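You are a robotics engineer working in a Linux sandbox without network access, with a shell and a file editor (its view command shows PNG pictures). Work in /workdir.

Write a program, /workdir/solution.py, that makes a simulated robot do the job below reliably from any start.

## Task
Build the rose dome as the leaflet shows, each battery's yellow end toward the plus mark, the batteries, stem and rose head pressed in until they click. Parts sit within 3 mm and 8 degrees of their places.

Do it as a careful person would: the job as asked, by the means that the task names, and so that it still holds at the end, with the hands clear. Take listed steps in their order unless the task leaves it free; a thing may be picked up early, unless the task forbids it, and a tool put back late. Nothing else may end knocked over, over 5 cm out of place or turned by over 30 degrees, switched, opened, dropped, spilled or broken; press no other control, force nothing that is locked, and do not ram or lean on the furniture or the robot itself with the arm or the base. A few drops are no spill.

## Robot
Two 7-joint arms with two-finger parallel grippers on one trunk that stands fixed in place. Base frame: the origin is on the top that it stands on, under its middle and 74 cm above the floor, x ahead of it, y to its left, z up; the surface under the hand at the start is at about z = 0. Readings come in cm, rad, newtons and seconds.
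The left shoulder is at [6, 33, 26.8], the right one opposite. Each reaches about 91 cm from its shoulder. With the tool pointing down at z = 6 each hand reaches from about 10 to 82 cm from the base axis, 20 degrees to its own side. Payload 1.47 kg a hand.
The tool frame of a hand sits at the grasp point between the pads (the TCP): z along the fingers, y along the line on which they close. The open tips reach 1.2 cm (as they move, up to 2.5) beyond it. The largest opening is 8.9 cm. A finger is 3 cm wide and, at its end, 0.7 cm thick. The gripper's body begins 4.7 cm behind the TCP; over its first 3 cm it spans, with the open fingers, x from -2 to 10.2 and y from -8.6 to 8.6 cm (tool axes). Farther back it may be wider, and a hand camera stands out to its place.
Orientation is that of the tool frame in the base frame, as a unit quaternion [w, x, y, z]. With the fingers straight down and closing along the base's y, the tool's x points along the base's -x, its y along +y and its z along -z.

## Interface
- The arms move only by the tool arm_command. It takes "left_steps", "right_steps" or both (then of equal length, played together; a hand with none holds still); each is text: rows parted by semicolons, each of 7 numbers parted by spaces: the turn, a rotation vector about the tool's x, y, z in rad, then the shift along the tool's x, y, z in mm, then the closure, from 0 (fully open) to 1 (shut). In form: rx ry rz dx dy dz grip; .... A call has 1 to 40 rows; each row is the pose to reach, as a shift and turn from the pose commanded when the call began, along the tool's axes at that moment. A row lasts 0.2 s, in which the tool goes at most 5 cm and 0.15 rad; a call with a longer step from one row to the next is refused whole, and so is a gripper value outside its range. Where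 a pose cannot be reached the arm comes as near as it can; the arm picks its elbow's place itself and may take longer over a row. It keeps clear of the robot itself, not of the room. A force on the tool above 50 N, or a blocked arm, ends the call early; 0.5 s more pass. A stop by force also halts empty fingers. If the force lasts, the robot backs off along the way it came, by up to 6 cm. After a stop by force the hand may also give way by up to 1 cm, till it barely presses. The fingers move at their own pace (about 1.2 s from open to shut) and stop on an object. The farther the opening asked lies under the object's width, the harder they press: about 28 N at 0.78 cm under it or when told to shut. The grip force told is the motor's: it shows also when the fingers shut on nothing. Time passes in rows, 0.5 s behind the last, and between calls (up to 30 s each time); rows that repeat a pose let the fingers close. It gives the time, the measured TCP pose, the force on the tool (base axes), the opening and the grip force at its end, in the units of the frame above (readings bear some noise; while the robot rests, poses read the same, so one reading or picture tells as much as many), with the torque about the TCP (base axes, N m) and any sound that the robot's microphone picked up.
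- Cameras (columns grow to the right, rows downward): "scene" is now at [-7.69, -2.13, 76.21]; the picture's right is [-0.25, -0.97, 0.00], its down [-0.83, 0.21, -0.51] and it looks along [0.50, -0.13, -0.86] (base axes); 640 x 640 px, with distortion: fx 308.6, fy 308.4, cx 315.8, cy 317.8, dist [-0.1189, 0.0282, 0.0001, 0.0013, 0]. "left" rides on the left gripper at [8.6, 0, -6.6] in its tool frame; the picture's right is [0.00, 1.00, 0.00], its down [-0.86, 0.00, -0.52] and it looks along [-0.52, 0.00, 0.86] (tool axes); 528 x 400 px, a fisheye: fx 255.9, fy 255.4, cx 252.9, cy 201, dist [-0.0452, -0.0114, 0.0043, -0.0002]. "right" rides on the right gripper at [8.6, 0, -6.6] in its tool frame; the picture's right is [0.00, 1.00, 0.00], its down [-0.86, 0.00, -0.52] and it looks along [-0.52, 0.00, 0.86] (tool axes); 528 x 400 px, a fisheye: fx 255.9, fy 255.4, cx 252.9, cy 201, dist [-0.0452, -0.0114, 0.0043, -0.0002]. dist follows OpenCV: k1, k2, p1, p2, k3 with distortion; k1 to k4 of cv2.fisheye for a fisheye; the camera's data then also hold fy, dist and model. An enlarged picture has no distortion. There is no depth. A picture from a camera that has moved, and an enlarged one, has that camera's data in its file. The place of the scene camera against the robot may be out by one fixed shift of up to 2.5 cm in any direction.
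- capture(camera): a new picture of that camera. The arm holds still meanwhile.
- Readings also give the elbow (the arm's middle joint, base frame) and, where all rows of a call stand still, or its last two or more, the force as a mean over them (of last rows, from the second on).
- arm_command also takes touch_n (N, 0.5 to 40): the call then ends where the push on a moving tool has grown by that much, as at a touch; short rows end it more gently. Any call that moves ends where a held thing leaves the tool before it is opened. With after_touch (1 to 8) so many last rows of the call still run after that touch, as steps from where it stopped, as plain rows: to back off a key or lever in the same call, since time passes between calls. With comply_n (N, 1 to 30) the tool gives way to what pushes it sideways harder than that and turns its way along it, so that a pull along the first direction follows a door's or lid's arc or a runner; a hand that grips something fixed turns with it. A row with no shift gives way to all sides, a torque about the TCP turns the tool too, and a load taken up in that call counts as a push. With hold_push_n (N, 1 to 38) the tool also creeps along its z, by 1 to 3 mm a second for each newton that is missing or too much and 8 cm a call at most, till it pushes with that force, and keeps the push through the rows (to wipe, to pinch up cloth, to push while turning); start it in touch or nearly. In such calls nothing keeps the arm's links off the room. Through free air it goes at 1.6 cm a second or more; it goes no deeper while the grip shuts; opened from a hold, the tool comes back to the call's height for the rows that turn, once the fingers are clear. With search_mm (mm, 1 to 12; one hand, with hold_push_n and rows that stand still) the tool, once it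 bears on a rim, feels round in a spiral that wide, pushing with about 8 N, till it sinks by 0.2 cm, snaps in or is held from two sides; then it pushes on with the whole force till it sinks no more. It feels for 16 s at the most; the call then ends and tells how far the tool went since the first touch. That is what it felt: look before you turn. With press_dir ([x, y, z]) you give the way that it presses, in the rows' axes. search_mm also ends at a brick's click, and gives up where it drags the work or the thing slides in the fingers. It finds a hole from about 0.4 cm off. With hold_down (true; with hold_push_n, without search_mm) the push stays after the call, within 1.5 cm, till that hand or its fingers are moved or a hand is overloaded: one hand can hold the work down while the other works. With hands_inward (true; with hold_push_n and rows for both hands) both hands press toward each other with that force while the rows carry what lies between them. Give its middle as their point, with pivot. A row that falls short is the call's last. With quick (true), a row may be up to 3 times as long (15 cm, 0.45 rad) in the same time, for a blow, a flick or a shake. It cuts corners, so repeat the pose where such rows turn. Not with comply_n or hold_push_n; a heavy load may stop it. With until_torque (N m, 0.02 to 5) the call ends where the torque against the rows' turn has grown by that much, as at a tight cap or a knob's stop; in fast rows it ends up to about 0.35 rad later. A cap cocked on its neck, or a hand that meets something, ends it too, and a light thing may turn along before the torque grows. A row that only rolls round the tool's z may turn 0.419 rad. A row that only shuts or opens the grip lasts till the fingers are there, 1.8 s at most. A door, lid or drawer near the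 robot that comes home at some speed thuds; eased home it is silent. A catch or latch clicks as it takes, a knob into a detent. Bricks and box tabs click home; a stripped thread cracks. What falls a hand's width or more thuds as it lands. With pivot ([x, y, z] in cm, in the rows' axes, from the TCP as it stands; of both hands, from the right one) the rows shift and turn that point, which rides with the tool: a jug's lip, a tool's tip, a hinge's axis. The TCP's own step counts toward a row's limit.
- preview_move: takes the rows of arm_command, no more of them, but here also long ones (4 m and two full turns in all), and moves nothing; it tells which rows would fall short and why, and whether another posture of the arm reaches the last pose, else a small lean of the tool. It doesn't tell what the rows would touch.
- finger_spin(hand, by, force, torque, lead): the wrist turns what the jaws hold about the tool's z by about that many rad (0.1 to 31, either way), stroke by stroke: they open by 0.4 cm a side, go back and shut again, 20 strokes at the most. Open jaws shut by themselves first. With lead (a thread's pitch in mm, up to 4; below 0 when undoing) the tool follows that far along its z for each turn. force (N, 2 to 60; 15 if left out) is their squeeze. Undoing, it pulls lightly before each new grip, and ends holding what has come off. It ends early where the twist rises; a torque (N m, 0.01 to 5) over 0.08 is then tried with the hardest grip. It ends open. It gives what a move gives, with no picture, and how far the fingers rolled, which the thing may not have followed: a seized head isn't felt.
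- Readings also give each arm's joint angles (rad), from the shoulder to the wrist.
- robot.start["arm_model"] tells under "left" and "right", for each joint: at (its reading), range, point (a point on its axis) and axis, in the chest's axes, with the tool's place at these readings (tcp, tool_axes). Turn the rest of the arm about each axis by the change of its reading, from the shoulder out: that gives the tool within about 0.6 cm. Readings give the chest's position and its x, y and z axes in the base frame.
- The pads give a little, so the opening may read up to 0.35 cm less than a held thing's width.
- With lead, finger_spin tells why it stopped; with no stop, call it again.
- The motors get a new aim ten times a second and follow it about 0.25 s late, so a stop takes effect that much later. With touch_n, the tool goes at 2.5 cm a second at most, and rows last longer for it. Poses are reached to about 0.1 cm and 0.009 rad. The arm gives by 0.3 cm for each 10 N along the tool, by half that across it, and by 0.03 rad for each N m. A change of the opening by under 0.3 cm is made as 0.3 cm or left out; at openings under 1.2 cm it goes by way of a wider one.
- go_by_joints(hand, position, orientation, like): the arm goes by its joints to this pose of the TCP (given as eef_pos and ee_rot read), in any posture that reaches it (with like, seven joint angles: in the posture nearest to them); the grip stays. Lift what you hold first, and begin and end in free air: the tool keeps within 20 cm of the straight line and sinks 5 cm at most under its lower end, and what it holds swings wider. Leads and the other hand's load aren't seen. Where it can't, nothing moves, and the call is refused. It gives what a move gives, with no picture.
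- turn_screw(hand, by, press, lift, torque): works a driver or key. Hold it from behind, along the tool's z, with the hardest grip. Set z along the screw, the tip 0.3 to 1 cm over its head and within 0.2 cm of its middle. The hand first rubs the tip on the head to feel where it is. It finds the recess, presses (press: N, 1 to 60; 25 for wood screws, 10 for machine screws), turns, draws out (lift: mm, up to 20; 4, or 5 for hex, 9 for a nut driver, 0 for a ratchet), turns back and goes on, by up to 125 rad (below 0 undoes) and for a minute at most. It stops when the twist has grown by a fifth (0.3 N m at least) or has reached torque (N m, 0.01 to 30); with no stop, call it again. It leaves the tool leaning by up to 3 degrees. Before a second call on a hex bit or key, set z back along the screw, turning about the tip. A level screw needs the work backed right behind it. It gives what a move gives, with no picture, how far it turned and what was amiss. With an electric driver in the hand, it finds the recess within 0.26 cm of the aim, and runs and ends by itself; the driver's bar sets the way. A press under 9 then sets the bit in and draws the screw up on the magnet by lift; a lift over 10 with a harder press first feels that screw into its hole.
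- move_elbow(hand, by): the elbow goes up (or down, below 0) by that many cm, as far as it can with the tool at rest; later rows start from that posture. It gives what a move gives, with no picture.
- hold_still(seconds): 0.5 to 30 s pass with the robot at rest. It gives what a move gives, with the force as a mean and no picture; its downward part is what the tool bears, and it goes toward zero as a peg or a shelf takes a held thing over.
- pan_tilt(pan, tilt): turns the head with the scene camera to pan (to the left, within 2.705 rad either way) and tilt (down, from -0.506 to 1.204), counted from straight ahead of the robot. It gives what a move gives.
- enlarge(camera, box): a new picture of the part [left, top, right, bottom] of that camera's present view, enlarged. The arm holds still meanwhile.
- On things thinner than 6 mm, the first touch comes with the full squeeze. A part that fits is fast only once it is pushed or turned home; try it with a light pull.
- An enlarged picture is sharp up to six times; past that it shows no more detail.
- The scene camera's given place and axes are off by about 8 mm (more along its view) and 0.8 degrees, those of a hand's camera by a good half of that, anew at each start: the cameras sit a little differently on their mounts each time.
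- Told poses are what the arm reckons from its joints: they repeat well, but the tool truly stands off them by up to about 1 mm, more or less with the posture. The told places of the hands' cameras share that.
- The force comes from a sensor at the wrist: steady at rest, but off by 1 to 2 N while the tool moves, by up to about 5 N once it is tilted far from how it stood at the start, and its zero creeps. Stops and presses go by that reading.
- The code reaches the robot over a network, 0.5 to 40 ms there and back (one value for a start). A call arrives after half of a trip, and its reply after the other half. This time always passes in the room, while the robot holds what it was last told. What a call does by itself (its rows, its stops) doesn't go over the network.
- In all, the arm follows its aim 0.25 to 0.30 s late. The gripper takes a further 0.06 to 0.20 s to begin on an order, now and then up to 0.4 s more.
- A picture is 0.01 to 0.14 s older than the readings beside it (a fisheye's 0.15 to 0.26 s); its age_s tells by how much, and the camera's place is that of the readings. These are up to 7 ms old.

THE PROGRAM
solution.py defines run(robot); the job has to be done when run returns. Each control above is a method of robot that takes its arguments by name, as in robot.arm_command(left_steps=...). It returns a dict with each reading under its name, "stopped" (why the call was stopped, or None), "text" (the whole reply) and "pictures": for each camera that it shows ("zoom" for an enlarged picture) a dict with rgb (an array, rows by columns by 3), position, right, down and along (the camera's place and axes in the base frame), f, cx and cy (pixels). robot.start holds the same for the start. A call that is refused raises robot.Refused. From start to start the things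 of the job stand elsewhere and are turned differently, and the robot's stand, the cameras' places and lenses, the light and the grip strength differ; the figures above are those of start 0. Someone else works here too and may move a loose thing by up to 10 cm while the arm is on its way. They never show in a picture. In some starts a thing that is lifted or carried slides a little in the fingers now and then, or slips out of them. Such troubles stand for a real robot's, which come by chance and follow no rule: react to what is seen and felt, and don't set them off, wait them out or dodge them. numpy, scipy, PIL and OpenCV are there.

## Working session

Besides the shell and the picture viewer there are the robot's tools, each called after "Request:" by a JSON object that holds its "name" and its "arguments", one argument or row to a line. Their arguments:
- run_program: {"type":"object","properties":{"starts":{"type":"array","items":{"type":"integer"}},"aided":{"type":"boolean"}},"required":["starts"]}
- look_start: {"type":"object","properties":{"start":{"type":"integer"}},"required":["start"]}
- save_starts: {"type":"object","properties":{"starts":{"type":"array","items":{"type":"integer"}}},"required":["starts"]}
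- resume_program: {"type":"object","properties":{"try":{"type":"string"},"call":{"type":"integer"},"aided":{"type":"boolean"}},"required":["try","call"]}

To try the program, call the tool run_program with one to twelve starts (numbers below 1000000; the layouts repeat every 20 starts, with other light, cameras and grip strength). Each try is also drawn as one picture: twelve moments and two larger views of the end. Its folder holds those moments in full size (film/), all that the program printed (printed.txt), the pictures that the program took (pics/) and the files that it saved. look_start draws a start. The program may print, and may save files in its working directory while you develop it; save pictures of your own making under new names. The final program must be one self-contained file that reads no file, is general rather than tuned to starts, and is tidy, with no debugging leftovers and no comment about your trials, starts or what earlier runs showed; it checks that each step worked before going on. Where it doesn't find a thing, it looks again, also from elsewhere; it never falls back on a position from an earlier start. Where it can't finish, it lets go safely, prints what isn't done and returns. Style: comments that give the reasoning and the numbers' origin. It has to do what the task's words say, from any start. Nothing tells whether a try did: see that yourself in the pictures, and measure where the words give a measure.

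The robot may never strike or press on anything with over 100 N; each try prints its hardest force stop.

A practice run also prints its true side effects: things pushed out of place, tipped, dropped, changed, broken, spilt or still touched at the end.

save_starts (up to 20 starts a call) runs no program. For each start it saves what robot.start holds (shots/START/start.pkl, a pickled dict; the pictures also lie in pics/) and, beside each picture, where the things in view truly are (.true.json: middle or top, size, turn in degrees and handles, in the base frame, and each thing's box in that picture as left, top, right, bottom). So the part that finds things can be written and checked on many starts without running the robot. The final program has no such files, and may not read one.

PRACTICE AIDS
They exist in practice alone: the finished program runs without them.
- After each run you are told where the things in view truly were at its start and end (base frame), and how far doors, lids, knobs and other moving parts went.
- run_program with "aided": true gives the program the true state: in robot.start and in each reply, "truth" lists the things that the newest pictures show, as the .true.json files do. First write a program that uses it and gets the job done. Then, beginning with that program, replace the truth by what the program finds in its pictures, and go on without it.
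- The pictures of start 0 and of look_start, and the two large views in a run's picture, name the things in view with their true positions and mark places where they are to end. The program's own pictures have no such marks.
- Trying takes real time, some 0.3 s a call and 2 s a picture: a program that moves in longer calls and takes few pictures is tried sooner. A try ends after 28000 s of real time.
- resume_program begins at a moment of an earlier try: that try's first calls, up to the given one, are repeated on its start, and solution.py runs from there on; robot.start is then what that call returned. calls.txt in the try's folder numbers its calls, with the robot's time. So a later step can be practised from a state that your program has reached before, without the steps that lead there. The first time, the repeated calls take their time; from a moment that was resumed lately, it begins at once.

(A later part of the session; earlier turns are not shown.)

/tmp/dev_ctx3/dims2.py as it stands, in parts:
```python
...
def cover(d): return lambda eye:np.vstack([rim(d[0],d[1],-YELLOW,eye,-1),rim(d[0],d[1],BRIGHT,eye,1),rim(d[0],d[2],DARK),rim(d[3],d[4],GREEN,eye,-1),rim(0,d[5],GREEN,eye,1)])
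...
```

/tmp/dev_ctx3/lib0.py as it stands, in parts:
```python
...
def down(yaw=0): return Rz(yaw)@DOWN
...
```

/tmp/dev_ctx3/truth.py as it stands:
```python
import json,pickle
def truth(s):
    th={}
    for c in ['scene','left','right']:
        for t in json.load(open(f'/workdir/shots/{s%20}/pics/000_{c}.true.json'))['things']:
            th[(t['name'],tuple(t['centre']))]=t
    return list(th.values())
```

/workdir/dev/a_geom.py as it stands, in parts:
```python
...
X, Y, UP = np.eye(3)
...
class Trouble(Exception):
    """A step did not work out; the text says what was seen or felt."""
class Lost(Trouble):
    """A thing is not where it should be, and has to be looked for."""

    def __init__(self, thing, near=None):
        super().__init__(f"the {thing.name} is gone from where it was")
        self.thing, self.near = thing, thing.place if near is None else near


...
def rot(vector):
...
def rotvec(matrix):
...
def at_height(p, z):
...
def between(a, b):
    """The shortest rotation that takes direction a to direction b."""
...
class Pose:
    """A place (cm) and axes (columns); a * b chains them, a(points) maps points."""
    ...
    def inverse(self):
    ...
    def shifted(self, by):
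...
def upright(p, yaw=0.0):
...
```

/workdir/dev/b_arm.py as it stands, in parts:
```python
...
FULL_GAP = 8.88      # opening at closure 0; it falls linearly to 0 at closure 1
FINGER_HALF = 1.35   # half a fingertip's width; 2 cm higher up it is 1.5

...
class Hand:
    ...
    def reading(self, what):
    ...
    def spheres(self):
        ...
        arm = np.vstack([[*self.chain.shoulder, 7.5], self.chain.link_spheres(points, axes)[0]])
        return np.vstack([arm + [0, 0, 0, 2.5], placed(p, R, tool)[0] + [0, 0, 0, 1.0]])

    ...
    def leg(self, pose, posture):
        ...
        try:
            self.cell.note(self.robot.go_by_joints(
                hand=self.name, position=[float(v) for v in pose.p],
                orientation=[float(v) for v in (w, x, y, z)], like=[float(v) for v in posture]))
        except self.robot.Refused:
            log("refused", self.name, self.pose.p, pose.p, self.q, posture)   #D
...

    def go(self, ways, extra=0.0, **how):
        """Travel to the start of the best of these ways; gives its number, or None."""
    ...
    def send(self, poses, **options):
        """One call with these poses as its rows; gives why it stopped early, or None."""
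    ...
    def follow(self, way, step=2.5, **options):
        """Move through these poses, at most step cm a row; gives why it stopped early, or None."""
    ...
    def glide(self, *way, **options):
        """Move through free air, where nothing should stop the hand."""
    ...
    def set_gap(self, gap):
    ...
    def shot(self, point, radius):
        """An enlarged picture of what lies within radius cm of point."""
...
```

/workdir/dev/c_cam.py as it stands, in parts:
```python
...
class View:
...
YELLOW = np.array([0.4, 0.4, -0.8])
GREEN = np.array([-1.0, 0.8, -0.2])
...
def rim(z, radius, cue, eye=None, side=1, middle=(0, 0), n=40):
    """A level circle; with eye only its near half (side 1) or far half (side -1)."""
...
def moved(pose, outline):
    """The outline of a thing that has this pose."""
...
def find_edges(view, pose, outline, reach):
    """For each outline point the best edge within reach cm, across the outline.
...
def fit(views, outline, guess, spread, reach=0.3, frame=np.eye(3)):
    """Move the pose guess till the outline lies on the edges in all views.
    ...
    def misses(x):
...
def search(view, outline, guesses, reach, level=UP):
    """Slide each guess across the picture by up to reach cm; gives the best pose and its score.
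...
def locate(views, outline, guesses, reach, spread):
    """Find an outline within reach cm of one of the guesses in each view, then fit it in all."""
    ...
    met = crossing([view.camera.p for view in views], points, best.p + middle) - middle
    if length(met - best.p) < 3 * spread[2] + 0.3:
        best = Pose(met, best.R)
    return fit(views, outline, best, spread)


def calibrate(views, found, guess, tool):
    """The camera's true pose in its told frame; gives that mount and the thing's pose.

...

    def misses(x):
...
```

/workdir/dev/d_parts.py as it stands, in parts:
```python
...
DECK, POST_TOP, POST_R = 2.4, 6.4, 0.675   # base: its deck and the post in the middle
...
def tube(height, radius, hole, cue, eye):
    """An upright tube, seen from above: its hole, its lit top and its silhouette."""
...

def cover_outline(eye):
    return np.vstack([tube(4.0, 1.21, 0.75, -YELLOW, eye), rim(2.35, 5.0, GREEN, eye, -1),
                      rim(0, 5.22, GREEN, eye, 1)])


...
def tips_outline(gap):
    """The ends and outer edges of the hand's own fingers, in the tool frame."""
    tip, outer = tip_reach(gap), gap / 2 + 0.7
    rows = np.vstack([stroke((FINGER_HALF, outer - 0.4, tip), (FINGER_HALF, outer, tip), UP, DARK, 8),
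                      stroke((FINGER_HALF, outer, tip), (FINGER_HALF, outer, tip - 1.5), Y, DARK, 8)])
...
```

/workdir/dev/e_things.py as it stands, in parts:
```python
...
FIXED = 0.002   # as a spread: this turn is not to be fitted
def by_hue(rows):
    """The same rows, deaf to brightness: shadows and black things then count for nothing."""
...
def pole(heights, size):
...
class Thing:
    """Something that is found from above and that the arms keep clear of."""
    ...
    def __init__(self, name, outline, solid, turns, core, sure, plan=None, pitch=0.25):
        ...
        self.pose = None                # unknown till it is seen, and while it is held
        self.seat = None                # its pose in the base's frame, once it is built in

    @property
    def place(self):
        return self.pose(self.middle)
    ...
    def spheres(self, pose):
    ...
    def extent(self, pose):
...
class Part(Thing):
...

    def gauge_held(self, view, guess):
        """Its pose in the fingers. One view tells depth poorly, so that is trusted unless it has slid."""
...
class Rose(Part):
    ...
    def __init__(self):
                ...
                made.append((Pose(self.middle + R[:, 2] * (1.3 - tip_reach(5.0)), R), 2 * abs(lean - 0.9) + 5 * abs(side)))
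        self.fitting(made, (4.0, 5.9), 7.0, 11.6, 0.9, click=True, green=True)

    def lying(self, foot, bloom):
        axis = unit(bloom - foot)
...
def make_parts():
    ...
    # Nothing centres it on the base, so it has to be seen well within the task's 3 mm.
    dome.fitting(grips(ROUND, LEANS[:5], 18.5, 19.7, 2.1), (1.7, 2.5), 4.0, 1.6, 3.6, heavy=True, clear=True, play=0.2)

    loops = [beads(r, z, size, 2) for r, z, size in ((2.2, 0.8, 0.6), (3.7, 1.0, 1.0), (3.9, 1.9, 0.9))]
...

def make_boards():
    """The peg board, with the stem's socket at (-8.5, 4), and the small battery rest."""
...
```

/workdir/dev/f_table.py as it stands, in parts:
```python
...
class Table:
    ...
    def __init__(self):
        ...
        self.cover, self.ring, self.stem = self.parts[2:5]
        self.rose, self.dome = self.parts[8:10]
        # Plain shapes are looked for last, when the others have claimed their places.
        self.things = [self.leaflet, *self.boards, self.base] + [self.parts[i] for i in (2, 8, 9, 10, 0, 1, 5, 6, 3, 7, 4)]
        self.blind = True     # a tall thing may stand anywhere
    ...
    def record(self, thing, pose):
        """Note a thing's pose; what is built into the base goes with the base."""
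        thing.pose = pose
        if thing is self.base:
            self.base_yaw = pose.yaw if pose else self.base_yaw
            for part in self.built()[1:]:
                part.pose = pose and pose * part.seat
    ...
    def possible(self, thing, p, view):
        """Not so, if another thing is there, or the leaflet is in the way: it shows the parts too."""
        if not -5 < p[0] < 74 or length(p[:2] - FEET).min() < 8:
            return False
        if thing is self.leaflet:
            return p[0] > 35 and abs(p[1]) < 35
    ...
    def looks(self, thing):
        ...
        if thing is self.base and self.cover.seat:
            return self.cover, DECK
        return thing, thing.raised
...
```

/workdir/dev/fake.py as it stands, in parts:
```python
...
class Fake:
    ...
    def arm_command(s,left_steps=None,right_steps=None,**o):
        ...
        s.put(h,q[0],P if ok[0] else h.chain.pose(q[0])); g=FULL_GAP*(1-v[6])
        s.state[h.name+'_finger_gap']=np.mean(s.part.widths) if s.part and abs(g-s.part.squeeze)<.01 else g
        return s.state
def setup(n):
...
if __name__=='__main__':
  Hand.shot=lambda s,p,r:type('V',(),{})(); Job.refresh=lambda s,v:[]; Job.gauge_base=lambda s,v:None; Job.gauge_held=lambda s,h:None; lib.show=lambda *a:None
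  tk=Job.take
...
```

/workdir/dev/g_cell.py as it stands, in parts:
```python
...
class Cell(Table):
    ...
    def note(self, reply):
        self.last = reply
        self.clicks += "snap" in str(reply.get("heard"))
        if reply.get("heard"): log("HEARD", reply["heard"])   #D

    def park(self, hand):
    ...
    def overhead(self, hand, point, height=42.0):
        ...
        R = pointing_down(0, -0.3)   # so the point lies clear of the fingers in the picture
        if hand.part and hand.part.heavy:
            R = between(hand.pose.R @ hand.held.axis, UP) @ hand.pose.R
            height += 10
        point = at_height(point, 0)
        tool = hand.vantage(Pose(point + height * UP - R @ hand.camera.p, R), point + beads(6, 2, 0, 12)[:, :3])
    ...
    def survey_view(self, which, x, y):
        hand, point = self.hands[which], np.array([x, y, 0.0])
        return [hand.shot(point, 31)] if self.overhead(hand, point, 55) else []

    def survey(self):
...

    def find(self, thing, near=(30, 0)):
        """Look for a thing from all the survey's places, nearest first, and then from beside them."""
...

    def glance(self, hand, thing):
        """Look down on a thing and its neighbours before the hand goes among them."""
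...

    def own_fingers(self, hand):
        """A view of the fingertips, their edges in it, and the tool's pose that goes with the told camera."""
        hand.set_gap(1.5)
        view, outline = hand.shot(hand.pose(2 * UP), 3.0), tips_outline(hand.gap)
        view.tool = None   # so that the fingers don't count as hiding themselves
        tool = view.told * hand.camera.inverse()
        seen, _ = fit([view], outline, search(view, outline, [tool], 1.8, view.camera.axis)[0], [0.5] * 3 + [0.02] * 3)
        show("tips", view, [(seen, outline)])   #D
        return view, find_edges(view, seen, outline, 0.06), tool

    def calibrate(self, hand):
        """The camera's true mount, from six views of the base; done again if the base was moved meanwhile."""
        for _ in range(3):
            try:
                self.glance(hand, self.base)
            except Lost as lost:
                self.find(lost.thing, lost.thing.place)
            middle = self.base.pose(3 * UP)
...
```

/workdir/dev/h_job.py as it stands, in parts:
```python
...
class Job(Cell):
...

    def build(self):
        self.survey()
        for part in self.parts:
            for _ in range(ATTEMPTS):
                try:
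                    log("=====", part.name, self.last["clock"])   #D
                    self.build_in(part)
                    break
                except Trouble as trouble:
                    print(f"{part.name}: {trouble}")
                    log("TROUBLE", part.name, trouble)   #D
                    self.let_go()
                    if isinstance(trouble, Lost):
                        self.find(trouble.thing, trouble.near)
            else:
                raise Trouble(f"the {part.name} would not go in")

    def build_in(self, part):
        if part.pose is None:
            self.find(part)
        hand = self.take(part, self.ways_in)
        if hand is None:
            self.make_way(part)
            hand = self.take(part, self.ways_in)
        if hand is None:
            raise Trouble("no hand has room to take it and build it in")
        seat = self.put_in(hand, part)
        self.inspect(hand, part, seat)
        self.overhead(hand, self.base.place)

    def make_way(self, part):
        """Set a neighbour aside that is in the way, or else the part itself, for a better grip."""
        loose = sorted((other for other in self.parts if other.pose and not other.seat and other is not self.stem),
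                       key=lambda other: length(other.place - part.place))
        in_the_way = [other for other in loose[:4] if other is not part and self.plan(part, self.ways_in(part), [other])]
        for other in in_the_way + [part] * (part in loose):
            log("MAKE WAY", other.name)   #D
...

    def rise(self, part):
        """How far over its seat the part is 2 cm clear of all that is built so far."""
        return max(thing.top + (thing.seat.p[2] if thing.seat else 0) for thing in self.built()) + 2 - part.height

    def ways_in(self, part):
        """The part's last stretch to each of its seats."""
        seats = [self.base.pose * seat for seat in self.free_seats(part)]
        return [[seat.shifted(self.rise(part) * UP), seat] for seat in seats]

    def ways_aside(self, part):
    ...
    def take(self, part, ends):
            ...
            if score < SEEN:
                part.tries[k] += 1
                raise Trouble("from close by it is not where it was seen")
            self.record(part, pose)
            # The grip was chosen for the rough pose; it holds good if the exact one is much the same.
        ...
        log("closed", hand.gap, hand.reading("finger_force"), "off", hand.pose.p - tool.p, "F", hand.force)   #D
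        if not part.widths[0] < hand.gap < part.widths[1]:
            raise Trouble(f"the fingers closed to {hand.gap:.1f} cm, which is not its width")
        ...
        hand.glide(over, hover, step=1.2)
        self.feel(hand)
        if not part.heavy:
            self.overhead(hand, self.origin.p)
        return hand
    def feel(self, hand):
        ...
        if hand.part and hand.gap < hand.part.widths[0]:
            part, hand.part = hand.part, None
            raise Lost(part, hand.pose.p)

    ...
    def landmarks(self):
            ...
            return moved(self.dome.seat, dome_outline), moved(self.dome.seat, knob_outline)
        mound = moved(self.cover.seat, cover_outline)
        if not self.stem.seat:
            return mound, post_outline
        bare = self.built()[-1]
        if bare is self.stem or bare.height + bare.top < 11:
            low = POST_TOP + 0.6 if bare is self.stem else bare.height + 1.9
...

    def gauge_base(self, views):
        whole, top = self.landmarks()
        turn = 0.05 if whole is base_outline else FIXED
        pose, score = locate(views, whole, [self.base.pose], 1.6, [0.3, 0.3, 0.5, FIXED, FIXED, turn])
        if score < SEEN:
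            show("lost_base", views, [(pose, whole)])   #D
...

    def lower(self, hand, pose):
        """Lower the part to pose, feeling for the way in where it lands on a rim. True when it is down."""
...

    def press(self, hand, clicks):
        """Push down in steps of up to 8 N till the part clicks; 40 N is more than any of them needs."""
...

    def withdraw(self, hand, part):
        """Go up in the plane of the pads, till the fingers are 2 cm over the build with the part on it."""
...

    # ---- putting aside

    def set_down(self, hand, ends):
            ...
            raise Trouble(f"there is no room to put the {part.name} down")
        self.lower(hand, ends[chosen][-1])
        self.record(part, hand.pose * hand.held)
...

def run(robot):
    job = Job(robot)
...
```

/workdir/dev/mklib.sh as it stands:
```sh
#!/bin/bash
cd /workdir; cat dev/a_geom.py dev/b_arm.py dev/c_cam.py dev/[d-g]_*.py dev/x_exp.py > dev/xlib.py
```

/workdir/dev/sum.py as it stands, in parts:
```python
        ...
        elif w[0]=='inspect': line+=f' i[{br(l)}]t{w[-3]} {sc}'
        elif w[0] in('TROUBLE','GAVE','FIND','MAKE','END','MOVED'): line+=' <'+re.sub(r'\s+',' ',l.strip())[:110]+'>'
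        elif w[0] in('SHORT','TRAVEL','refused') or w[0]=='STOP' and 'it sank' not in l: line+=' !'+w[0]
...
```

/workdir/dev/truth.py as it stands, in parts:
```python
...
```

View /tmp/a.png

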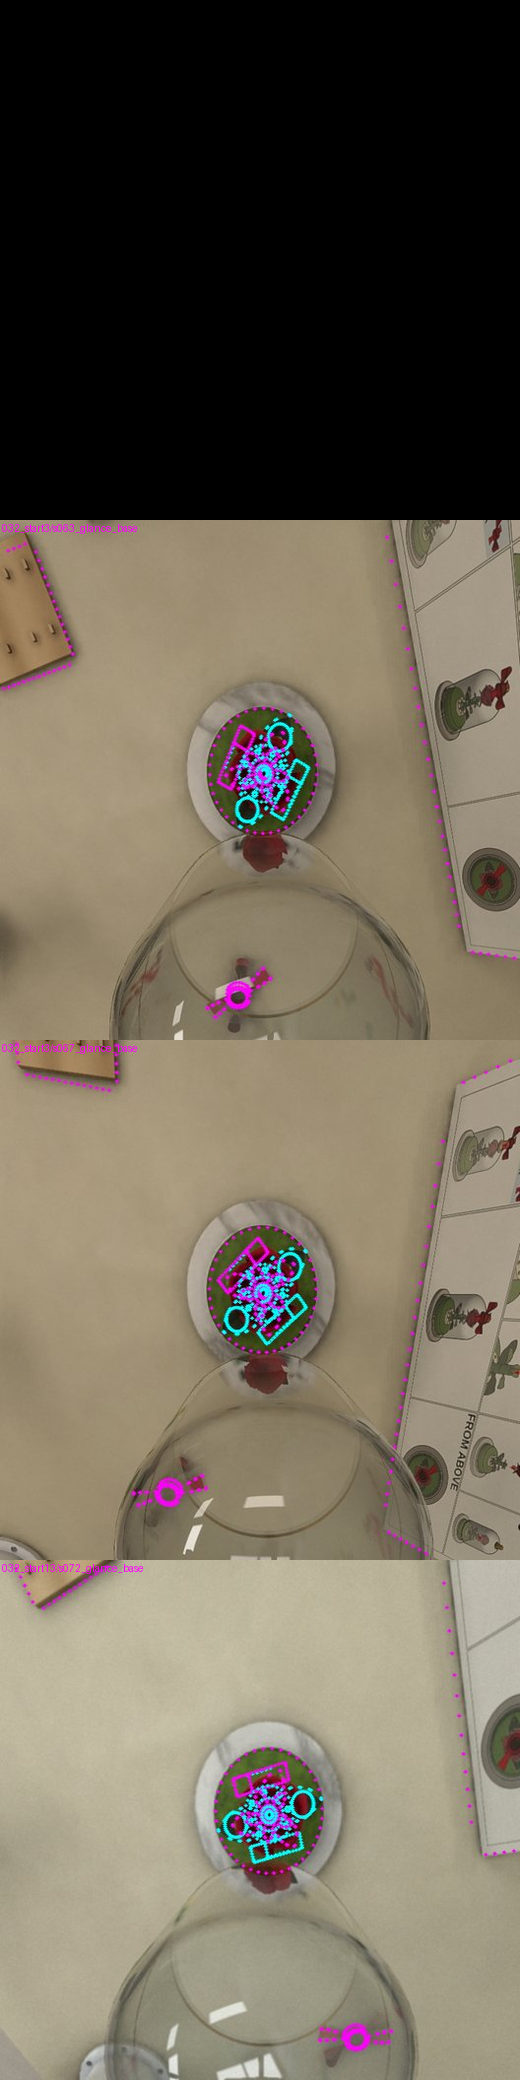

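```bash
cd /workdir; export OMP_NUM_THREADS=1; cat > /tmp/t.py <<'E'
import sys; sys.path.insert(0,'/workdir/dev')
from fake import *
for n,hn,q in ((12,'left',[1.28,0.42,0.08,1.83,-0.2,1.04,-2.23]),(12,'left',[1.29,0.41,0.09,1.85,-0.2,1.04,0.91]),(12,'left',[1.29,0.56,0.04,1.6,-0.01,1.28,0.78]),(8,'right',[1.44,0.63,-0.16,1.58,0.32,0.79,2.24])):
    r,j=setup(n); h=r.hand(hn); j.blind=False
    j.park(h.other)
    q=np.array([q]); p,R,pts,ax=h.chain.forward(q); links=h.chain.link_spheres(pts,ax)[0]; tool=placed(p,R,np.vstack([body_spheres(2.2),finger_spheres(2.2)]))[0]
    S=np.vstack([links,tool]); d=h.other.column()(S[:,:3])-S[:,3]; o=h.other.spheres(); D=length(S[:,None,:3]-o[:,:3])-S[:,None,3]-o[:,3]
    print(n,p[0],'column',d.argmin(),d.min().round(2),S[d.argmin()],'| arm',np.unravel_index(D.argmin(),D.shape),D.min().round(2), 'links',d[:11])
E
python3 /tmp/t.py; grep -h "SHORT" runs/03[01]*/log.txt runs/02[6-9]*/log.txt| cut -c1-330; grep -n -B12 -A6 "v1.18\|lowered.*1.18" runs/032_start13/log.txt | cut -c1-260 | head -40
```

```text
12 [ 20.19 -17.48  10.62] column 20 6.35 [ 18.43 -20.17  26.81   5.  ] | arm (20, 0) 2.85 links [49.64 47.18 45.62 38.98 35.56 28.03 21.64 15.56  9.43  7.3   7.14]
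12 [ 19.   -17.12  10.44] column 20 5.75 [ 17.27 -19.92  26.61   5.  ] | arm (20, 0) 2.25 links [49.7  47.29 45.8  39.19 35.65 28.07 21.6  15.43  9.13  6.89  6.56]
12 [ 18.77 -18.23  10.44] column 12 5.55 [ 16.42 -24.    14.38   1.7 ] | arm (9, 1) 2.36 links [48.77 45.34 42.75 35.22 32.42 25.04 18.83 13.06  7.53  6.07  6.52]
8 [20.53 30.5  10.42] column 12 3.56 [16.24 27.25 15.46  1.7 ] | arm (9, 0) 1.66 links [48.22 44.18 40.92 32.83 29.43 22.26 16.35 11.11  6.79  4.98  5.73]
SHORT [39.43 -0.91 14.01] [38.76 -0.8  12.94] [ 0.68  0.12  0.12  2.18 -0.02  0.83 -0.04] [1.33] [ 5.   3.9 14.8] clock: 380.6
SHORT [38.74 -0.85 20.1 ] [39.36 -0.82 21.21] [ 0.67  0.03  0.13  2.08 -0.01  1.02 -0.04] [5.68] [-0.2  0.3 -0.1] clock: 384.5
SHORT [ 28.38 -23.07  10.46] [ 27.49 -23.4   10.46] [ 1.2   0.64  0.11  1.52 -0.4   1.1  -1.85] [4.24] [ 0.2 -0.5 -0.3] clock: 144.8
SHORT [ 34.66 -10.42  13.77] [ 34.18 -10.33  13.08] [ 0.85  0.24  0.14  2.04 -0.    0.82 -0.71] [1.18] [ 5.9 -1.1  7.7] clock: 480.8
SHORT [ 34.24 -10.11  20.25] [ 34.63 -10.1   20.96] [ 0.84  0.15  0.15  1.95  0.01  1.01 -0.72] [5.88] [0.1 0.  0.2] clock: 484.7
SHORT [31.08 -5.66 13.51] [30.64 -5.64 12.94] [ 0.84  0.06  0.15  2.27  0.01  0.76 -0.43] [1.13] [5.9 1.8 7.9] clock: 389.9
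SHORT [30.6  -5.49 20.15] [31.01 -5.39 20.7 ] [ 0.83 -0.04  0.16  2.18  0.03  0.96 -0.44] [5.78] [-0.2  0.1 -0.2] clock: 393.9
245-===== dome 798.5
246-plan dome 80 [(0.6, 'r', -0.0, 7.9), (0.6, 'r', -0.0, 6.97), (0.6, 'r', -0.0, 7.25)]
247-  [070_glance_dome cpu 57]
248-glance dome right [ 56.45 -32.75   0.  ] missing []
249-plan dome 78 [(0.3, 'r', -0.0, 7.35), (0.3, 'r', -0.0, 8.4), (0.3, 'r', -0.0, 7.22)]
250-  [071_take_dome cpu 58]
251-gauge [ 56.25 -32.48  -0.2 ] moved [-0.2   0.28 -0.2 ] yaw -0.1 tilt 0.0 score 0.58
252-closed 2.16 28.0 off [-0.01  0.02  0.07] F [0.1 0.8 0. ]
253-  [072_glance_base cpu 58]
254-glance base right [ 36.66 -10.63   0.  ] missing ['bow']
255-  [073_lost_base cpu 59]
256-TROUBLE dome the base is gone from where it was
257:lowered [ 0.05 -0.02  1.18] F [ 0.2 -0.1  0.6] M [-0.06, 0.0, 0.0] 2.12
258:lowered [-0.01 -0.01  1.18] F [ 0.5 -0.2  0.5] M [-0.03, 0.06, 0.0] 2.12
259-lowered [ 0.02 -0.01  1.19] F [ 0.4 -0.2  0.5] M [-0.03, 0.04, 0.0] 2.12
260-lowered [0.06 0.   1.19] F [0.4 0.1 0.4] M [-0.09, 0.07, 0.0] 2.12
261:lowered [0.07 0.01 1.18] F [0.2 0.1 0.3] M [-0.1, 0.02, 0.0] 2.12
262-lowered [0.03 0.02 1.17] F [ 0.2 -0.3  0.4] M [-0.03, 0.02, 0.0] 2.12
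263-FIND base
264-GAVE UP the base is nowhere to be seen
265-END 1014.5
```

```bash
cd /workdir; grep -n -A22 "closed 2.32" runs/032_start7/log.txt | cut -c1-330; grep -n -B4 -A14 "lowered.* 1.62\]" runs/032_start13/log.txt | cut -c1-300 | head -30; grep -n -B3 -A8 "press.* 4.6\]" runs/032_start7/log.txt | cut -c1-200
```

```text
176:closed 2.32 28.4 off [0.08 0.04 0.31] F [0.7 0.1 3.5]
177-  [044_glance_base cpu 39]
178-glance base right [35.26 -5.54  0.  ] missing []
179-  [045_base cpu 40]
180-base [35.11 -5.55  0.02] moved [-0.15 -0.02  0.02] yaw -104.2 score 0.41 top [ 0.03 -0.    0.  ] 0.67
181-backdrop [-12.5   0.    0. ]
182-  [046_held_pair cpu 40]
183-held [-0.01 -0.09  0.  ] [ 0.42 -0.12  2.82] score 0.50 gap 2.03
184-lowered [ 0.04 -0.1   5.47] F [-0.7 -0.9  0.4] M [-0.04, 0.06, 0.02] 2.03
185-STOP [35.02 -6.12 13.97] [35.16 -5.98 15.65] [ 0.73 -0.23 -0.02  2.62  0.2   0.57 -0.83] [-0.6] stopped in row 3 (right hand): it sank and bears again, or is held from two sides; the commanded pose is now the measured one
186-SEARCH [-0.1  -0.24  3.79]  stopped in row 3 (right hand): it sank and bears again, or is held from two sides; the commanded pose is now the measured one
187-lowered [-0.08 -0.24  3.78] F [0.1 0.6 0.6] M [-0.06, 0.03, 0.02] 2.03
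188-lowered [-0.06 -0.24  3.75] F [-0.5  0.4  0.4] M [-0.12, 0.02, 0.01] 2.03
189-lowered [-0.06 -0.26  3.75] F [-0.1  0.5  0.5] M [-0.18, 0.02, 0.03] 2.03
190-lowered [-0.06 -0.27  3.74] F [-0.4  0.3  0.6] M [-0.14, 0.01, 0.03] 2.03
191-lowered [-0.06 -0.28  3.74] F [-0.4  0.2  0.6] M [-0.19, 0.01, 0.02] 2.03
192-  [047_base cpu 41]
193-base [35.08 -5.51 -0.13] moved [-0.06  0.04 -0.16] yaw -104.2 score 0.38 top [ 0.03 -0.01  0.  ] 0.72
194-backdrop [-4.62 -1.91  0.  ]
195-  [048_held_pair cpu 41]
196-held [ 0.02 -0.03  0.  ] [0.33 0.44 0.68] score 0.53 gap 2.03
197-lowered [0.07 0.02 5.77] F [ 0.1 -0.2  0.8] M [-0.01, 0.02, 0.01] 2.03
198-SEARCH [-0.16 -0.12  0.71]  None
172-base [ 36.57 -10.85   0.11] moved [-0.14  0.05  0.11] yaw 172.3 score 0.35 top [ 0.01  0.03 -0.  ] 0.67
173-backdrop [0.96 2.31 0.  ]
174-  [051_held_star cpu 42]
175-held [-0.33  0.06 -0.08] [-0.55 -2.44 -1.8 ] score 0.59 gap 3.45
176:lowered [ 0.02 -0.05  1.62] F [0.2 0.3 0.7] M [0.06, 0.03, 0.0] 3.45
177:lowered [ 0.04 -0.03  1.62] F [0.1 0.2 0.6] M [0.06, 0.0, 0.01] 3.45
178-lowered [0.08 0.03 1.61] F [0.2 0.3 0.4] M [0.05, 0.0, 0.0] 3.45
179-lowered [ 0.09 -0.02  1.61] F [0.1 0.1 0.5] M [0.06, 0.0, 0.0] 3.45
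180:lowered [ 0.13 -0.03  1.62] F [0.1 0.3 0.5] M [0.05, 0.0, 0.0] 3.45
181:lowered [ 0.15 -0.06  1.62] F [0.2 0.2 0.6] M [0.05, 0.01, 0.01] 3.45
182-  [052_base cpu 43]
183-base [ 36.55 -10.84  -0.07] moved [-0.03 -0.02 -0.18] yaw 172.3 score 0.35 top [-0.01  0.05 -0.  ] 0.92
184-backdrop [0.96 2.31 0.  ]
185-  [053_held_star cpu 43]
186-held [-0.05 -0.01 -0.01] [-0.15 -0.17 -0.03] score 0.58 gap 3.45
187-lowered [0.03 0.01 1.77] F [0.1 0.1 0.9] M [0.04, 0.01, 0.01] 3.45
188-STOP [ 36.76 -10.62  12.69] [ 36.88 -10.94  14.63] [ 0.85  0.3   0.12  1.98 -0.05  0.83 -0.11] [-0.6] stopped in row 3 (left hand): it sank and bears again, or is held from two sides; the commanded pose is now the measured one
189-SEARCH [-0.09  0.33 -0.17]  stopped in row 3 (left hand): it sank and bears again, or is held from two sides; the commanded pose is now the measured one
190-lowered [-0.09  0.32 -0.17] F [-0.2  0.   1.1] M [0.07, 0.01, 0.01] 3.45
191-  [054_inspect_star cpu 44]
192-inspect [ 0.06 -0.01 -0.03] turn 1.3 score 0.59
193-===== rose head 592.2
194-plan rose head 0 []
195-  [055_glance_head cpu 44]
```

```bash
cd /workdir; sed -n 14,62p runs/032_start7/log.txt | cut -c1-200; cat dev/mont.py
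```

```text
  [005_glance_battery cpu 11]
glance battery left [ 35.37 -21.69   0.  ] missing []
plan battery 8 [(3.6, 'l', 0.22, 0.72), (4.3, 'r', 0.22, 0.72), (4.8, 'l', 0.42, 0.73)]
  [006_take_battery cpu 12]
gauge [ 35.46 -21.74  -0.09] moved [ 0.09 -0.05 -0.09] yaw -40.3 tilt 0.0 score 0.77
closed 1.45 27.8 off [ 0.03 -0.04 -0.02] F [-0.2  0.   0.4]
  [007_glance_base cpu 13]
glance base left [35.26 -5.94  0.  ] missing []
  [008_base cpu 13]
base [35.26 -5.93  0.06] moved [-0.    0.01  0.06] yaw -105.0 score 0.76 top [0. 0. 0.] 0.78
backdrop [0. 0. 0.]
  [009_held_battery cpu 13]
held [-0.05 -0.07  0.  ] [-0.    0.13  0.16] score 0.80 gap 1.45
lowered [-0.04 -0.07  0.44] F [ 0.6 -1.3 -1.6] M [0.05, -0.01, -0.01] 1.45
  press [38.56 -6.66  6.1 ] [-0.1 -2.1  2. ] 1.45
  press [38.56 -6.65  6.05] [-0.1 -2.2  5. ] 1.45
  press [38.51 -6.65  5.93] [-1.1 -2.8  6.8] 1.45
  press [38.53 -6.64  5.78] [-0.1 -2.3  8.5] 1.45
  press [38.53 -6.63  5.77] [-1.2 -2.9 11.4] 1.45
  press [38.52 -6.62  5.76] [-2.1 -0.6 16.8] 1.45
  press [38.52 -6.61  5.74] [-1.9 -1.1 19.5] 1.45
  press [38.51 -6.61  5.73] [-2.3 -0.1 22.7] 1.45
  press [38.52 -6.6   5.72] [-1.4 -1.1 25.2] 1.45
  press [38.52 -6.59  5.71] [-2.2  0.7 31. ] 1.45
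  press [38.51 -6.58  5.7 ] [-2.4 -0.2 33.8] 1.45
  press [38.51 -6.58  5.69] [-4.1  2.  37.8] 1.45
  press [38.51 -6.57  5.68] [-4.2  2.  40.6] 1.45
  [010_base cpu 14]
base [35.23 -5.65  0.04] moved [-0.03  0.28 -0.02] yaw -104.2 score 0.77 top [ 0.  0. -0.] 0.76
backdrop [0. 0. 0.]
  [011_held_battery cpu 14]
held [-0.01  0.02  0.01] [0.02 1.64 0.11] score 0.86 gap 1.45
lowered [-0.01 -0.09  0.5 ] F [ 0.2 -0.5 -1.3] M [0.03, -0.03, 0.02] 1.45
  press [38.57 -6.26  6.14] [-0.4 -1.8  2.1] 1.45
  press [38.54 -6.26  6.05] [-0.5 -2.7  5.5] 1.45
  press [38.53 -6.23  5.9 ] [ 0.4 -3.2  5.4] 1.45
HEARD snap
  press [38.54 -6.24  5.72] [-0.5 -2.   7.8] 1.45
  [012_inspect_battery cpu 15]
inspect [-0.06 -0.04  0.04] turn 0.0 score 0.59
===== battery 196.1
plan battery 4 [(2.7, 'l', 0.22, 0.72), (4.2, 'l', 0.42, 0.73), (7.6, 'l', 0.6, 0.72)]
  [013_glance_battery cpu 15]
glance battery left [61.95 25.41  0.  ] missing []
plan battery 5 [(2.6, 'l', 0.22, 0.72), (2.9, 'l', -0.0, 0.7), (4.2, 'l', 0.42, 0.73)]
  [014_take_battery cpu 16]
gauge [61.92 25.25 -0.07] moved [-0.03 -0.16 -0.07] yaw 119.7 tilt 0.0 score 0.64
closed 0.0 21.6 off [ 0.04  0.01 -0.02] F [ 0.6 -0.2 -0.1]
TROUBLE battery the fingers closed to 0.0 cm, which is not its width
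import sys
from PIL import Image,ImageDraw
# usage: mont.py out width height files...  (rows of pictures, each scaled to height)
out,width,size=sys.argv[1],int(sys.argv[2]),int(sys.argv[3]); x=y=0; P=[]
for f in sys.argv[4:]:
    im=Image.open(f).convert('RGB'); s=size/im.size[1]; im=im.resize((int(im.size[0]*s),size),Image.LANCZOS)
    ImageDraw.Draw(im).text((2,2),'/'.join(f.split('/')[-2:])[-34:-4],fill=(255,0,255))
    if x+im.size[0]>width: x=0; y+=size
    P.append((im,x,y)); x+=im.size[0]
W=Image.new('RGB',(max(x+im.size[0] for im,x,y in P),y+size))
for im,x,y in P: W.paste(im,(x,y))
W.save(out)
```

```bash
cd /workdir; cp -r dev dev_bak_032; cat > /tmp/e.py <<'E'
import sys; sys.path.insert(0,'dev'); from ed import *
sub('a_geom.py','''    def __init__(self, thing, near=None):
        super().__init__(f"the {thing.name} is gone from where it was")
        self.thing, self.near = thing, thing.place if near is None else near
''','''    def __init__(self, thing, how="is gone from where it was"):
        super().__init__(f"the {thing.name} {how}")
        self.thing = thing
''')
sub('b_arm.py','FINGER_HALF = 1.35   #','FINGER_HALF = 1.4    #')
sub('d_parts.py','gap / 2 + 0.7\n','gap / 2 + 0.73\n')
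sub('b_arm.py','''        return np.vstack([arm + [0, 0, 0, 2.5], placed''','''        return np.vstack([arm + [0, 0, 0, 6.0], placed''')
sub('b_arm.py','''    @property
    def other(self):''','''    def grips(self, part):
        """Whether the fingers press on something of this part's width."""
        return part.widths[0] < self.gap < part.widths[1] and self.reading("finger_force") > 0.7

    @property
    def other(self):''')
sub('b_arm.py','''            self.cell.note(self.robot.go_by_joints(
                hand=self.name, position=[float(v) for v in pose.p],
                orientation=[float(v) for v in (w, x, y, z)], like=[float(v) for v in posture]))
''','''            self.cell.note(self.robot.go_by_joints(
                hand=self.name, position=[float(v) for v in pose.p],
                orientation=[float(v) for v in (w, x, y, z)], like=[float(v) for v in posture]))
''')
# locate: a known height is kept
sub('c_cam.py','''    if length(met - best.p) < 3 * spread[2] + 0.3:
''','''    if spread[2] > 0.1 and length(met - best.p) < 3 * spread[2] + 0.3:
''')
sub('d_parts.py','''def cover_outline(eye):
    return np.vstack([tube(4.0, 1.21, 0.75, -YELLOW, eye), rim(2.35, 5.0, GREEN, eye, -1),
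                      rim(0, 5.22, GREEN, eye, 1)])
''','''def moss_outline(eye):
    """The cover's outer edge: all that shows of it when the rose stands over its collar."""
    return np.vstack([rim(2.35, 5.0, GREEN, eye, -1), rim(0, 5.22, GREEN, eye, 1)])


def cover_outline(eye):
    return np.vstack([tube(4.0, 1.21, 0.75, -YELLOW, eye), moss_outline(eye)])
''')
sub('e_things.py','''        self.seat = None                # its pose in the base's frame, once it is built in
''','''        self.seat = None                # its pose in the base's frame, once it is built in
        self.last_place = 30 * X        # where to begin looking for it
        self.misses = []                # places where a close look did not find it
''')
sub('e_things.py','''click=True, green=True)

    def lying''','''click=True, green=True, play=1.6)

    def lying''')
sub('e_things.py','''heavy=True, clear=True, play=0.2)''','''heavy=True, clear=True,
                 slack=0.7, play=0.2)''')
sub('e_things.py','''def make_boards():''','''def make_mound():
    """The base with the cover on, as the scan sees it."""
    return Thing("mound", moss_outline, [pole([0], 0)], 0, 7.0, 0.6, by_hue(rim(1.5, 5.2, GREEN)), 0.4)


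def make_boards():''')
sub('f_table.py','''        self.rose, self.dome = self.parts[8:10]
''','''        self.rose, self.dome = self.parts[8:10]
        self.mound = make_mound()
''')
sub('f_table.py','''        thing.pose = pose
        if thing is self.base:''','''        thing.pose = pose
        if pose:
            thing.last_place = thing.place
        if thing is self.base:''')
sub('f_table.py','''        if not -5 < p[0] < 74 or length(p[:2] - FEET).min() < 8:
            return False
''','''        if not -5 < p[0] < 75.5 or length(p[:2] - FEET).min() < 7:
            return False
        if sum(length((p - miss)[:2]) < 1.5 for miss in thing.misses) > 1:
            return False
''')
sub('f_table.py','return self.cover, DECK','return self.mound, DECK')
sub('g_cell.py','''        self.last = reply
        self.clicks += "snap" in str(reply.get("heard"))
        if reply.get("heard"): log("HEARD", reply["heard"])   #D
''','''        """Take in the robot's reply; it may tell of a click, or that a part has slipped out."""
        self.last = reply
        self.clicks += "snap" in str(reply.get("heard"))
        if reply.get("heard"): log("HEARD", reply["heard"])   #D
        for hand in self.hands:
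            if hand.part and ("left the tool" in str(reply["stopped"]) or not hand.grips(hand.part)):
                log("SLIP", hand.part.name, hand.pose(hand.held.p), hand.gap, hand.reading("finger_force"), reply["stopped"])   #D
                part, hand.part, hand.aim = hand.part, None, hand.pose
                part.last_place = hand.pose((hand.held * Pose(part.middle)).p)
                raise Lost(part, "has slipped out of the fingers")
''')
cut('g_cell.py','    def find(self','    def glance','''    def find(self, thing):
        """Look for a thing where it last was, then from all the survey's places and from beside them."""
        log("FIND", thing.name)   #D
        self.record(thing, None)
        self.blind |= thing in (self.dome, self.base)
        near = thing.last_place[:2]
        spots = [(int(near[1] < 0), *near)] + sorted(SURVEY, key=lambda spot: length(spot[1:] - near))
        if not any(self.spot(thing, self.survey_view(which, x + dx, y + dy))
                   for dx, dy in ((0, 0), (7, -7), (-6, 7)) for which, x, y in spots):
            raise Trouble(f"the {thing.name} is nowhere to be seen")
        self.blind = not all(tall.pose for tall in (self.leaflet, self.dome, self.base))

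''')
sub('g_cell.py','''        return [hand.shot(point, 31)] if self.overhead(hand, point, 55) else []
''','''        views = [hand.shot(point, 31)] if self.overhead(hand, point, 55) else []
        if views and hand.mount.p.any(): show("find", views, [])   #D
        return views
''')
cut('g_cell.py','    def own_fingers','    def calibrate','''    def own_fingers(self, hand):
        """A view of the fingertips, their edges in it, and the tool's pose that goes with the told camera."""
        hand.set_gap(1.5)
        hand.follow([self.backdrop(hand, hand.aim(2 * UP), 2.0)])
        for roll in (0.6, -1.2, 0.6):
            view, outline = hand.shot(hand.pose(2 * UP), 3.0), tips_outline(hand.gap)
            view.tool = None   # so that the fingers don't count as hiding themselves
            tool = view.told * hand.camera.inverse()
            seen, _ = fit([view], outline, search(view, outline, [tool], 1.8, view.camera.axis)[0], [0.5] * 3 + [0.02] * 3)
            edges = find_edges(view, seen, outline, 0.06)
            show("tips", view, [(seen, outline)])   #D
            if edges[3].mean() > 0.9:
                return view, edges, tool
            hand.follow([hand.aim * Pose(R=rot(roll * UP))])   # for another background
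        return view, (*edges[:3], 0 * edges[3]), tool

''')
sub('g_cell.py','self.find(lost.thing, lost.thing.place)','self.find(lost.thing)')
sub('g_cell.py','''        if hand.part and hand.part.heavy:
            R = between(hand.pose.R @ hand.held.axis, UP) @ hand.pose.R
            height += 10
''','')
# the job
cut('h_job.py','    def build(self)','    def make_way','''    def build(self):
        self.survey()
        for part in self.parts:
            lost = None
            for attempt in range(ATTEMPTS):
                try:
                    log("=====", part.name, self.last["clock"])   #D
                    if attempt:
                        self.let_go()
                    if lost:
                        self.find(lost)
                    self.build_in(part)
                    break
                except Trouble as trouble:
                    print(f"{part.name}: {trouble}")
                    log("TROUBLE", part.name, trouble)   #D
                    lost = trouble.thing if isinstance(trouble, Lost) else None
            else:
                part.seat = None
                raise Trouble(f"the {part.name} would not go in")

    def build_in(self, part):
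        if part.seat is None:
            for thing in (self.base, part):
                if thing.pose is None:
                    self.find(thing)
            hand = self.take(part, self.ways_in)
            if hand is None:
                self.make_way(part)
                hand = self.take(part, self.ways_in)
            if hand is None:
                raise Trouble("no hand has room to take it and build it in")
            self.put_in(hand)
        self.inspect(part)

''')
sub('h_job.py','''                part.tries[k] += 1
                raise Trouble("from close by''','''                part.tries[k] += 1
                part.misses.append(part.place)
                raise Trouble("from close by''')
cut('h_job.py','''        if not part.widths[0] < hand.gap''','    def gauge_held','''        if not hand.grips(part):
            raise Trouble(f"the fingers closed to {hand.gap:.1f} cm, and not on it")
        hand.part, hand.held, self.origin = part, hand.pose.inverse() * part.pose, part.pose
        self.record(part, None)
        hand.glide(over, hover, step=1.2)
        return hand

''')
sub('h_job.py','''        self.feel(hand)
        part = hand.part
        points = hand.held(''','''        part = hand.part
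        points = hand.held(''')
sub('h_job.py','''        mound = moved(self.cover.seat, cover_outline)
        if not self.stem.seat:
            return mound, post_outline
''','''        if not self.stem.seat:
            return moved(self.cover.seat, cover_outline), post_outline
        mound = moved(self.cover.seat, moss_outline)
''')
sub('h_job.py','''        pose, score = locate(views, whole, [self.base.pose], 1.6, [0.3, 0.3, 0.5, FIXED, FIXED, turn])
''','''        standing = upright(at_height(self.base.pose.p, 0), self.base.pose.yaw)
        pose, score = locate(views, whole, [standing], 1.6, [0.3, 0.3, 0.04, FIXED, FIXED, turn])
''')
cut('h_job.py','    def lower(self','    def press(','''    def touch_down(self, hand, goal):
        """Go straight down till the load bears on something; gives how far over goal, or None."""
        stopped = hand.follow([Pose(at_height(hand.aim.p, goal.p[2] - 0.8), goal.R)], step=0.4, touch_n=3)
        log("lowered", hand.pose.p - goal.p, "F", hand.force - self.unloaded, "M", hand.reading("moment"), hand.gap)   #D
        return hand.pose.p[2] - goal.p[2] if stopped else None

    def lower(self, hand, pose):
        """Lower the part to pose, feeling for the way in where it lands on a rim. True when it is down."""
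        part = hand.part
        goal = pose * hand.held.inverse()
        clicks, before, searched = self.clicks, np.inf, False
        hand.glide(Pose(at_height(goal.p, hand.aim.p[2]), goal.R))
        self.unloaded = hand.force
        for _ in range(8):
            over = self.touch_down(hand, goal)
            if self.clicks > clicks or over is None or over < part.slack:
                return self.clicks > clicks or over is not None
            stuck, before = over > before - 0.1, over
            may_search = over < part.lead + 0.6 and not (part.squeeze or part.heavy)
            if stuck and (searched or not may_search):
                return False
            searched = may_search and (stuck or over > part.lead - 0.6)
            if searched:
                hand.send([hand.aim] * 3, hold_push_n=7, search_mm=4,
                          press_dir=[round(float(v), 3) for v in -hand.aim.R[2]])
                log("SEARCH", hand.pose.p - goal.p, self.last["text"][:0], self.last["stopped"])   #D
                if self.clicks > clicks:
                    return True
            else:
                # It rubs on its guide: give way to the side by what the arm yields, 0.015 cm a newton.
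                hand.send([hand.aim.shifted(0.02 * (hand.force - self.unloaded) * [1, 1, 0])])
        return False

''')
cut('h_job.py','    def withdraw(','    # ---- putting aside','''    def withdraw(self, hand):
        """Go up in the plane of the pads, till the fingers are 2 cm over the build."""
        across = hand.aim.R[:, 1]
        way = UP - across * across[2]
        lowest = hand.aim(finger_spheres(hand.gap)[:, :3])[:, 2].min() - 0.35
        hand.glide(hand.aim.shifted(max(self.build_top() + 2 - lowest, 0) * way / way[2]), step=1.5)

    def put_in(self, hand):
        """Carry the hand's part to the base, low over the table, set it in its place and let go."""
        part = hand.part
        for _ in range(3):
            seat, clicks = self.line_up(hand, part), self.clicks
            above = hand.aim
            if self.lower(hand, self.base.pose * seat) and (not part.click or self.press(hand, clicks)):
                hand.part, part.seat, self.builder = None, seat, (hand, self.base.pose.inverse() * above)
                self.record(part, self.base.pose * seat)
                hand.set_gap(part.loose)
                return self.withdraw(hand)
            hand.glide(Pose(at_height(hand.aim.p, above.p[2]), hand.aim.R), step=1.0)
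        raise Trouble("it does not go home")

    def inspect(self, part):
        """See that the part stays in its place with the hand clear of it; if not, it counts as loose again."""
        hand, above = self.builder
        sights = (self.sight(hand, self.base.pose * Pose(R=rot(turn * UP)) * above, part.extent(part.pose))
                  for turn in (0, 0.8, -0.8, 1.6, -1.6, np.pi))
        views = next(filter(None, sights), None)
        if not views:
            raise Trouble("there is no room to look at it in its place")
        if part.heavy:
            self.gauge_base(views, moved(self.cover.seat, moss_outline))
        due = part.pose
        pose, score = part.gauge_built(views, due)
        off, turn = pose.p - due.p, length(rotvec(pose.R @ due.R.T))
        show(f"inspect_{part.name}", views, [(pose, part.outline)])   #D
        log("inspect", off, "turn %.1f score %.2f" % (np.degrees(turn), score))   #D
        if score < SEEN:
            part.seat = None
            raise Lost(part)
        if length(off[:2]) > part.play or abs(off[2]) > max(0.45, part.play) or turn > np.radians(6.5):
            part.seat, part.pose = None, pose
            raise Trouble(f"it sits {length(off):.1f} cm and {np.degrees(turn):.0f} degrees off its place")
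        self.glance(hand, self.base)

''')
sub('h_job.py','''    def rise(self, part):
        """How far over its seat the part is 2 cm clear of all that is built so far."""
        return max(thing.top + (thing.seat.p[2] if thing.seat else 0) for thing in self.built()) + 2 - part.height

    def ways_in(self, part):
        """The part's last stretch to each of its seats."""
        seats = [self.base.pose * seat for seat in self.free_seats(part)]
        return [[seat.shifted(self.rise(part) * UP), seat] for seat in seats]
''','''    def build_top(self):
        return max(thing.top + (thing.seat.p[2] if thing.seat else 0) for thing in self.built())

    def ways_in(self, part):
        """The part's last stretch to each of its seats, from 2 cm over all that is built so far."""
        seats = [self.base.pose * seat for seat in self.free_seats(part)]
        return [[Pose(at_height(seat.p, self.build_top() + 2), seat.R), seat] for seat in seats]
''')
sub('h_job.py','''    def gauge_base(self, views):
        whole, top = self.landmarks()
''','''    def gauge_base(self, views, only=None):
        whole, top = (only, only) if only else self.landmarks()
''')
cut('h_job.py','''        self.lower(hand, ends[chosen][-1])''','def run(robot)','''        self.unloaded = hand.force   #D
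        self.touch_down(hand, ends[chosen][-1] * hand.held.inverse())
        self.record(part, hand.pose * hand.held)
        hand.part = None
        hand.set_gap(part.wide)
        hand.glide(*approach(hand.aim)[1::-1], step=1.5)
        self.overhead(hand, part.place)

    def let_go(self):
        """After trouble: put back what a hand holds, open the fingers and go up."""
        for hand in self.hands:
            if hand.part:
                hand.follow([hand.aim.shifted(UP)])
                self.set_down(hand, [[self.origin.shifted(6 * UP), self.origin]])
            elif hand.pose.p[2] < 28:
                hand.set_gap(min(hand.gap + 1.2, FULL_GAP))
                hand.follow(approach(hand.aim)[1::-1], step=1.5)
                self.overhead(hand, hand.pose.p)


''')
sub('fake.py',"s.state[h.name+'_finger_gap']=","s.state[h.name+'_finger_force']=5\n        if 'touch_n' in o and h.part: s.put(h,q[0],P.shifted(.8*UP)); s.state['stopped']='touch as much as was asked'\n        s.state[h.name+'_finger_gap']=")
sub('fake.py',"lambda s,v:None; Job.gauge_held","lambda s,*v:None; Job.gauge_held")
sub('sum.py',"('TROUBLE','GAVE'","('SLIP','TROUBLE','GAVE'")
E
python3 /tmp/e.py && dev/mk.sh && export OMP_NUM_THREADS=1 && (python3 dev/fake.py 0 1 2 3 4 5 6 7 8 9 > /tmp/f1.txt 2>&1 & python3 dev/fake.py 10 11 12 13 14 15 16 17 18 19 >/tmp/f2.txt 2>&1; wait; cat /tmp/f1.txt /tmp/f2.txt)
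```

```text
2057 solution.py
0 20s 91 158 l r r r l r r r l r r
1 19s 86 158 r r l r l l l l l l l
2 24s 82 158 l l l l l l l l r r l
3 23s 87 158 l l l l l r l l l r l
4 20s 85 158 l l r l l l l l l r r
5 22s 84 158 l l l l l r l r r r l
6 22s 85 168 r r r r l l l l l r r
7 21s 73 158 l l l l l r r r r r r
8 21s 94 158 r r l r l l l r r r l
9 20s 98 158 l l l r l r l r l r r
10 21s 90 168 r r r r l l l l l r l
11 22s 91 158 l l l r l l r r l r r
12 24s 80 158 r l l l l l l l r r r
13 23s 83 158 l l l l l r r l l r r
14 20s 96 158 l l r r l r l l r r r
15 20s 82 158 r r r r l l l l l r l
16 22s 78 158 r r r r l l l l r r r
17 20s 87 158 r r l l l l r l r r r
18 19s 88 158 l r r r l l l l l r l
19 18s 81 158 r r r r l l l r l l l
```

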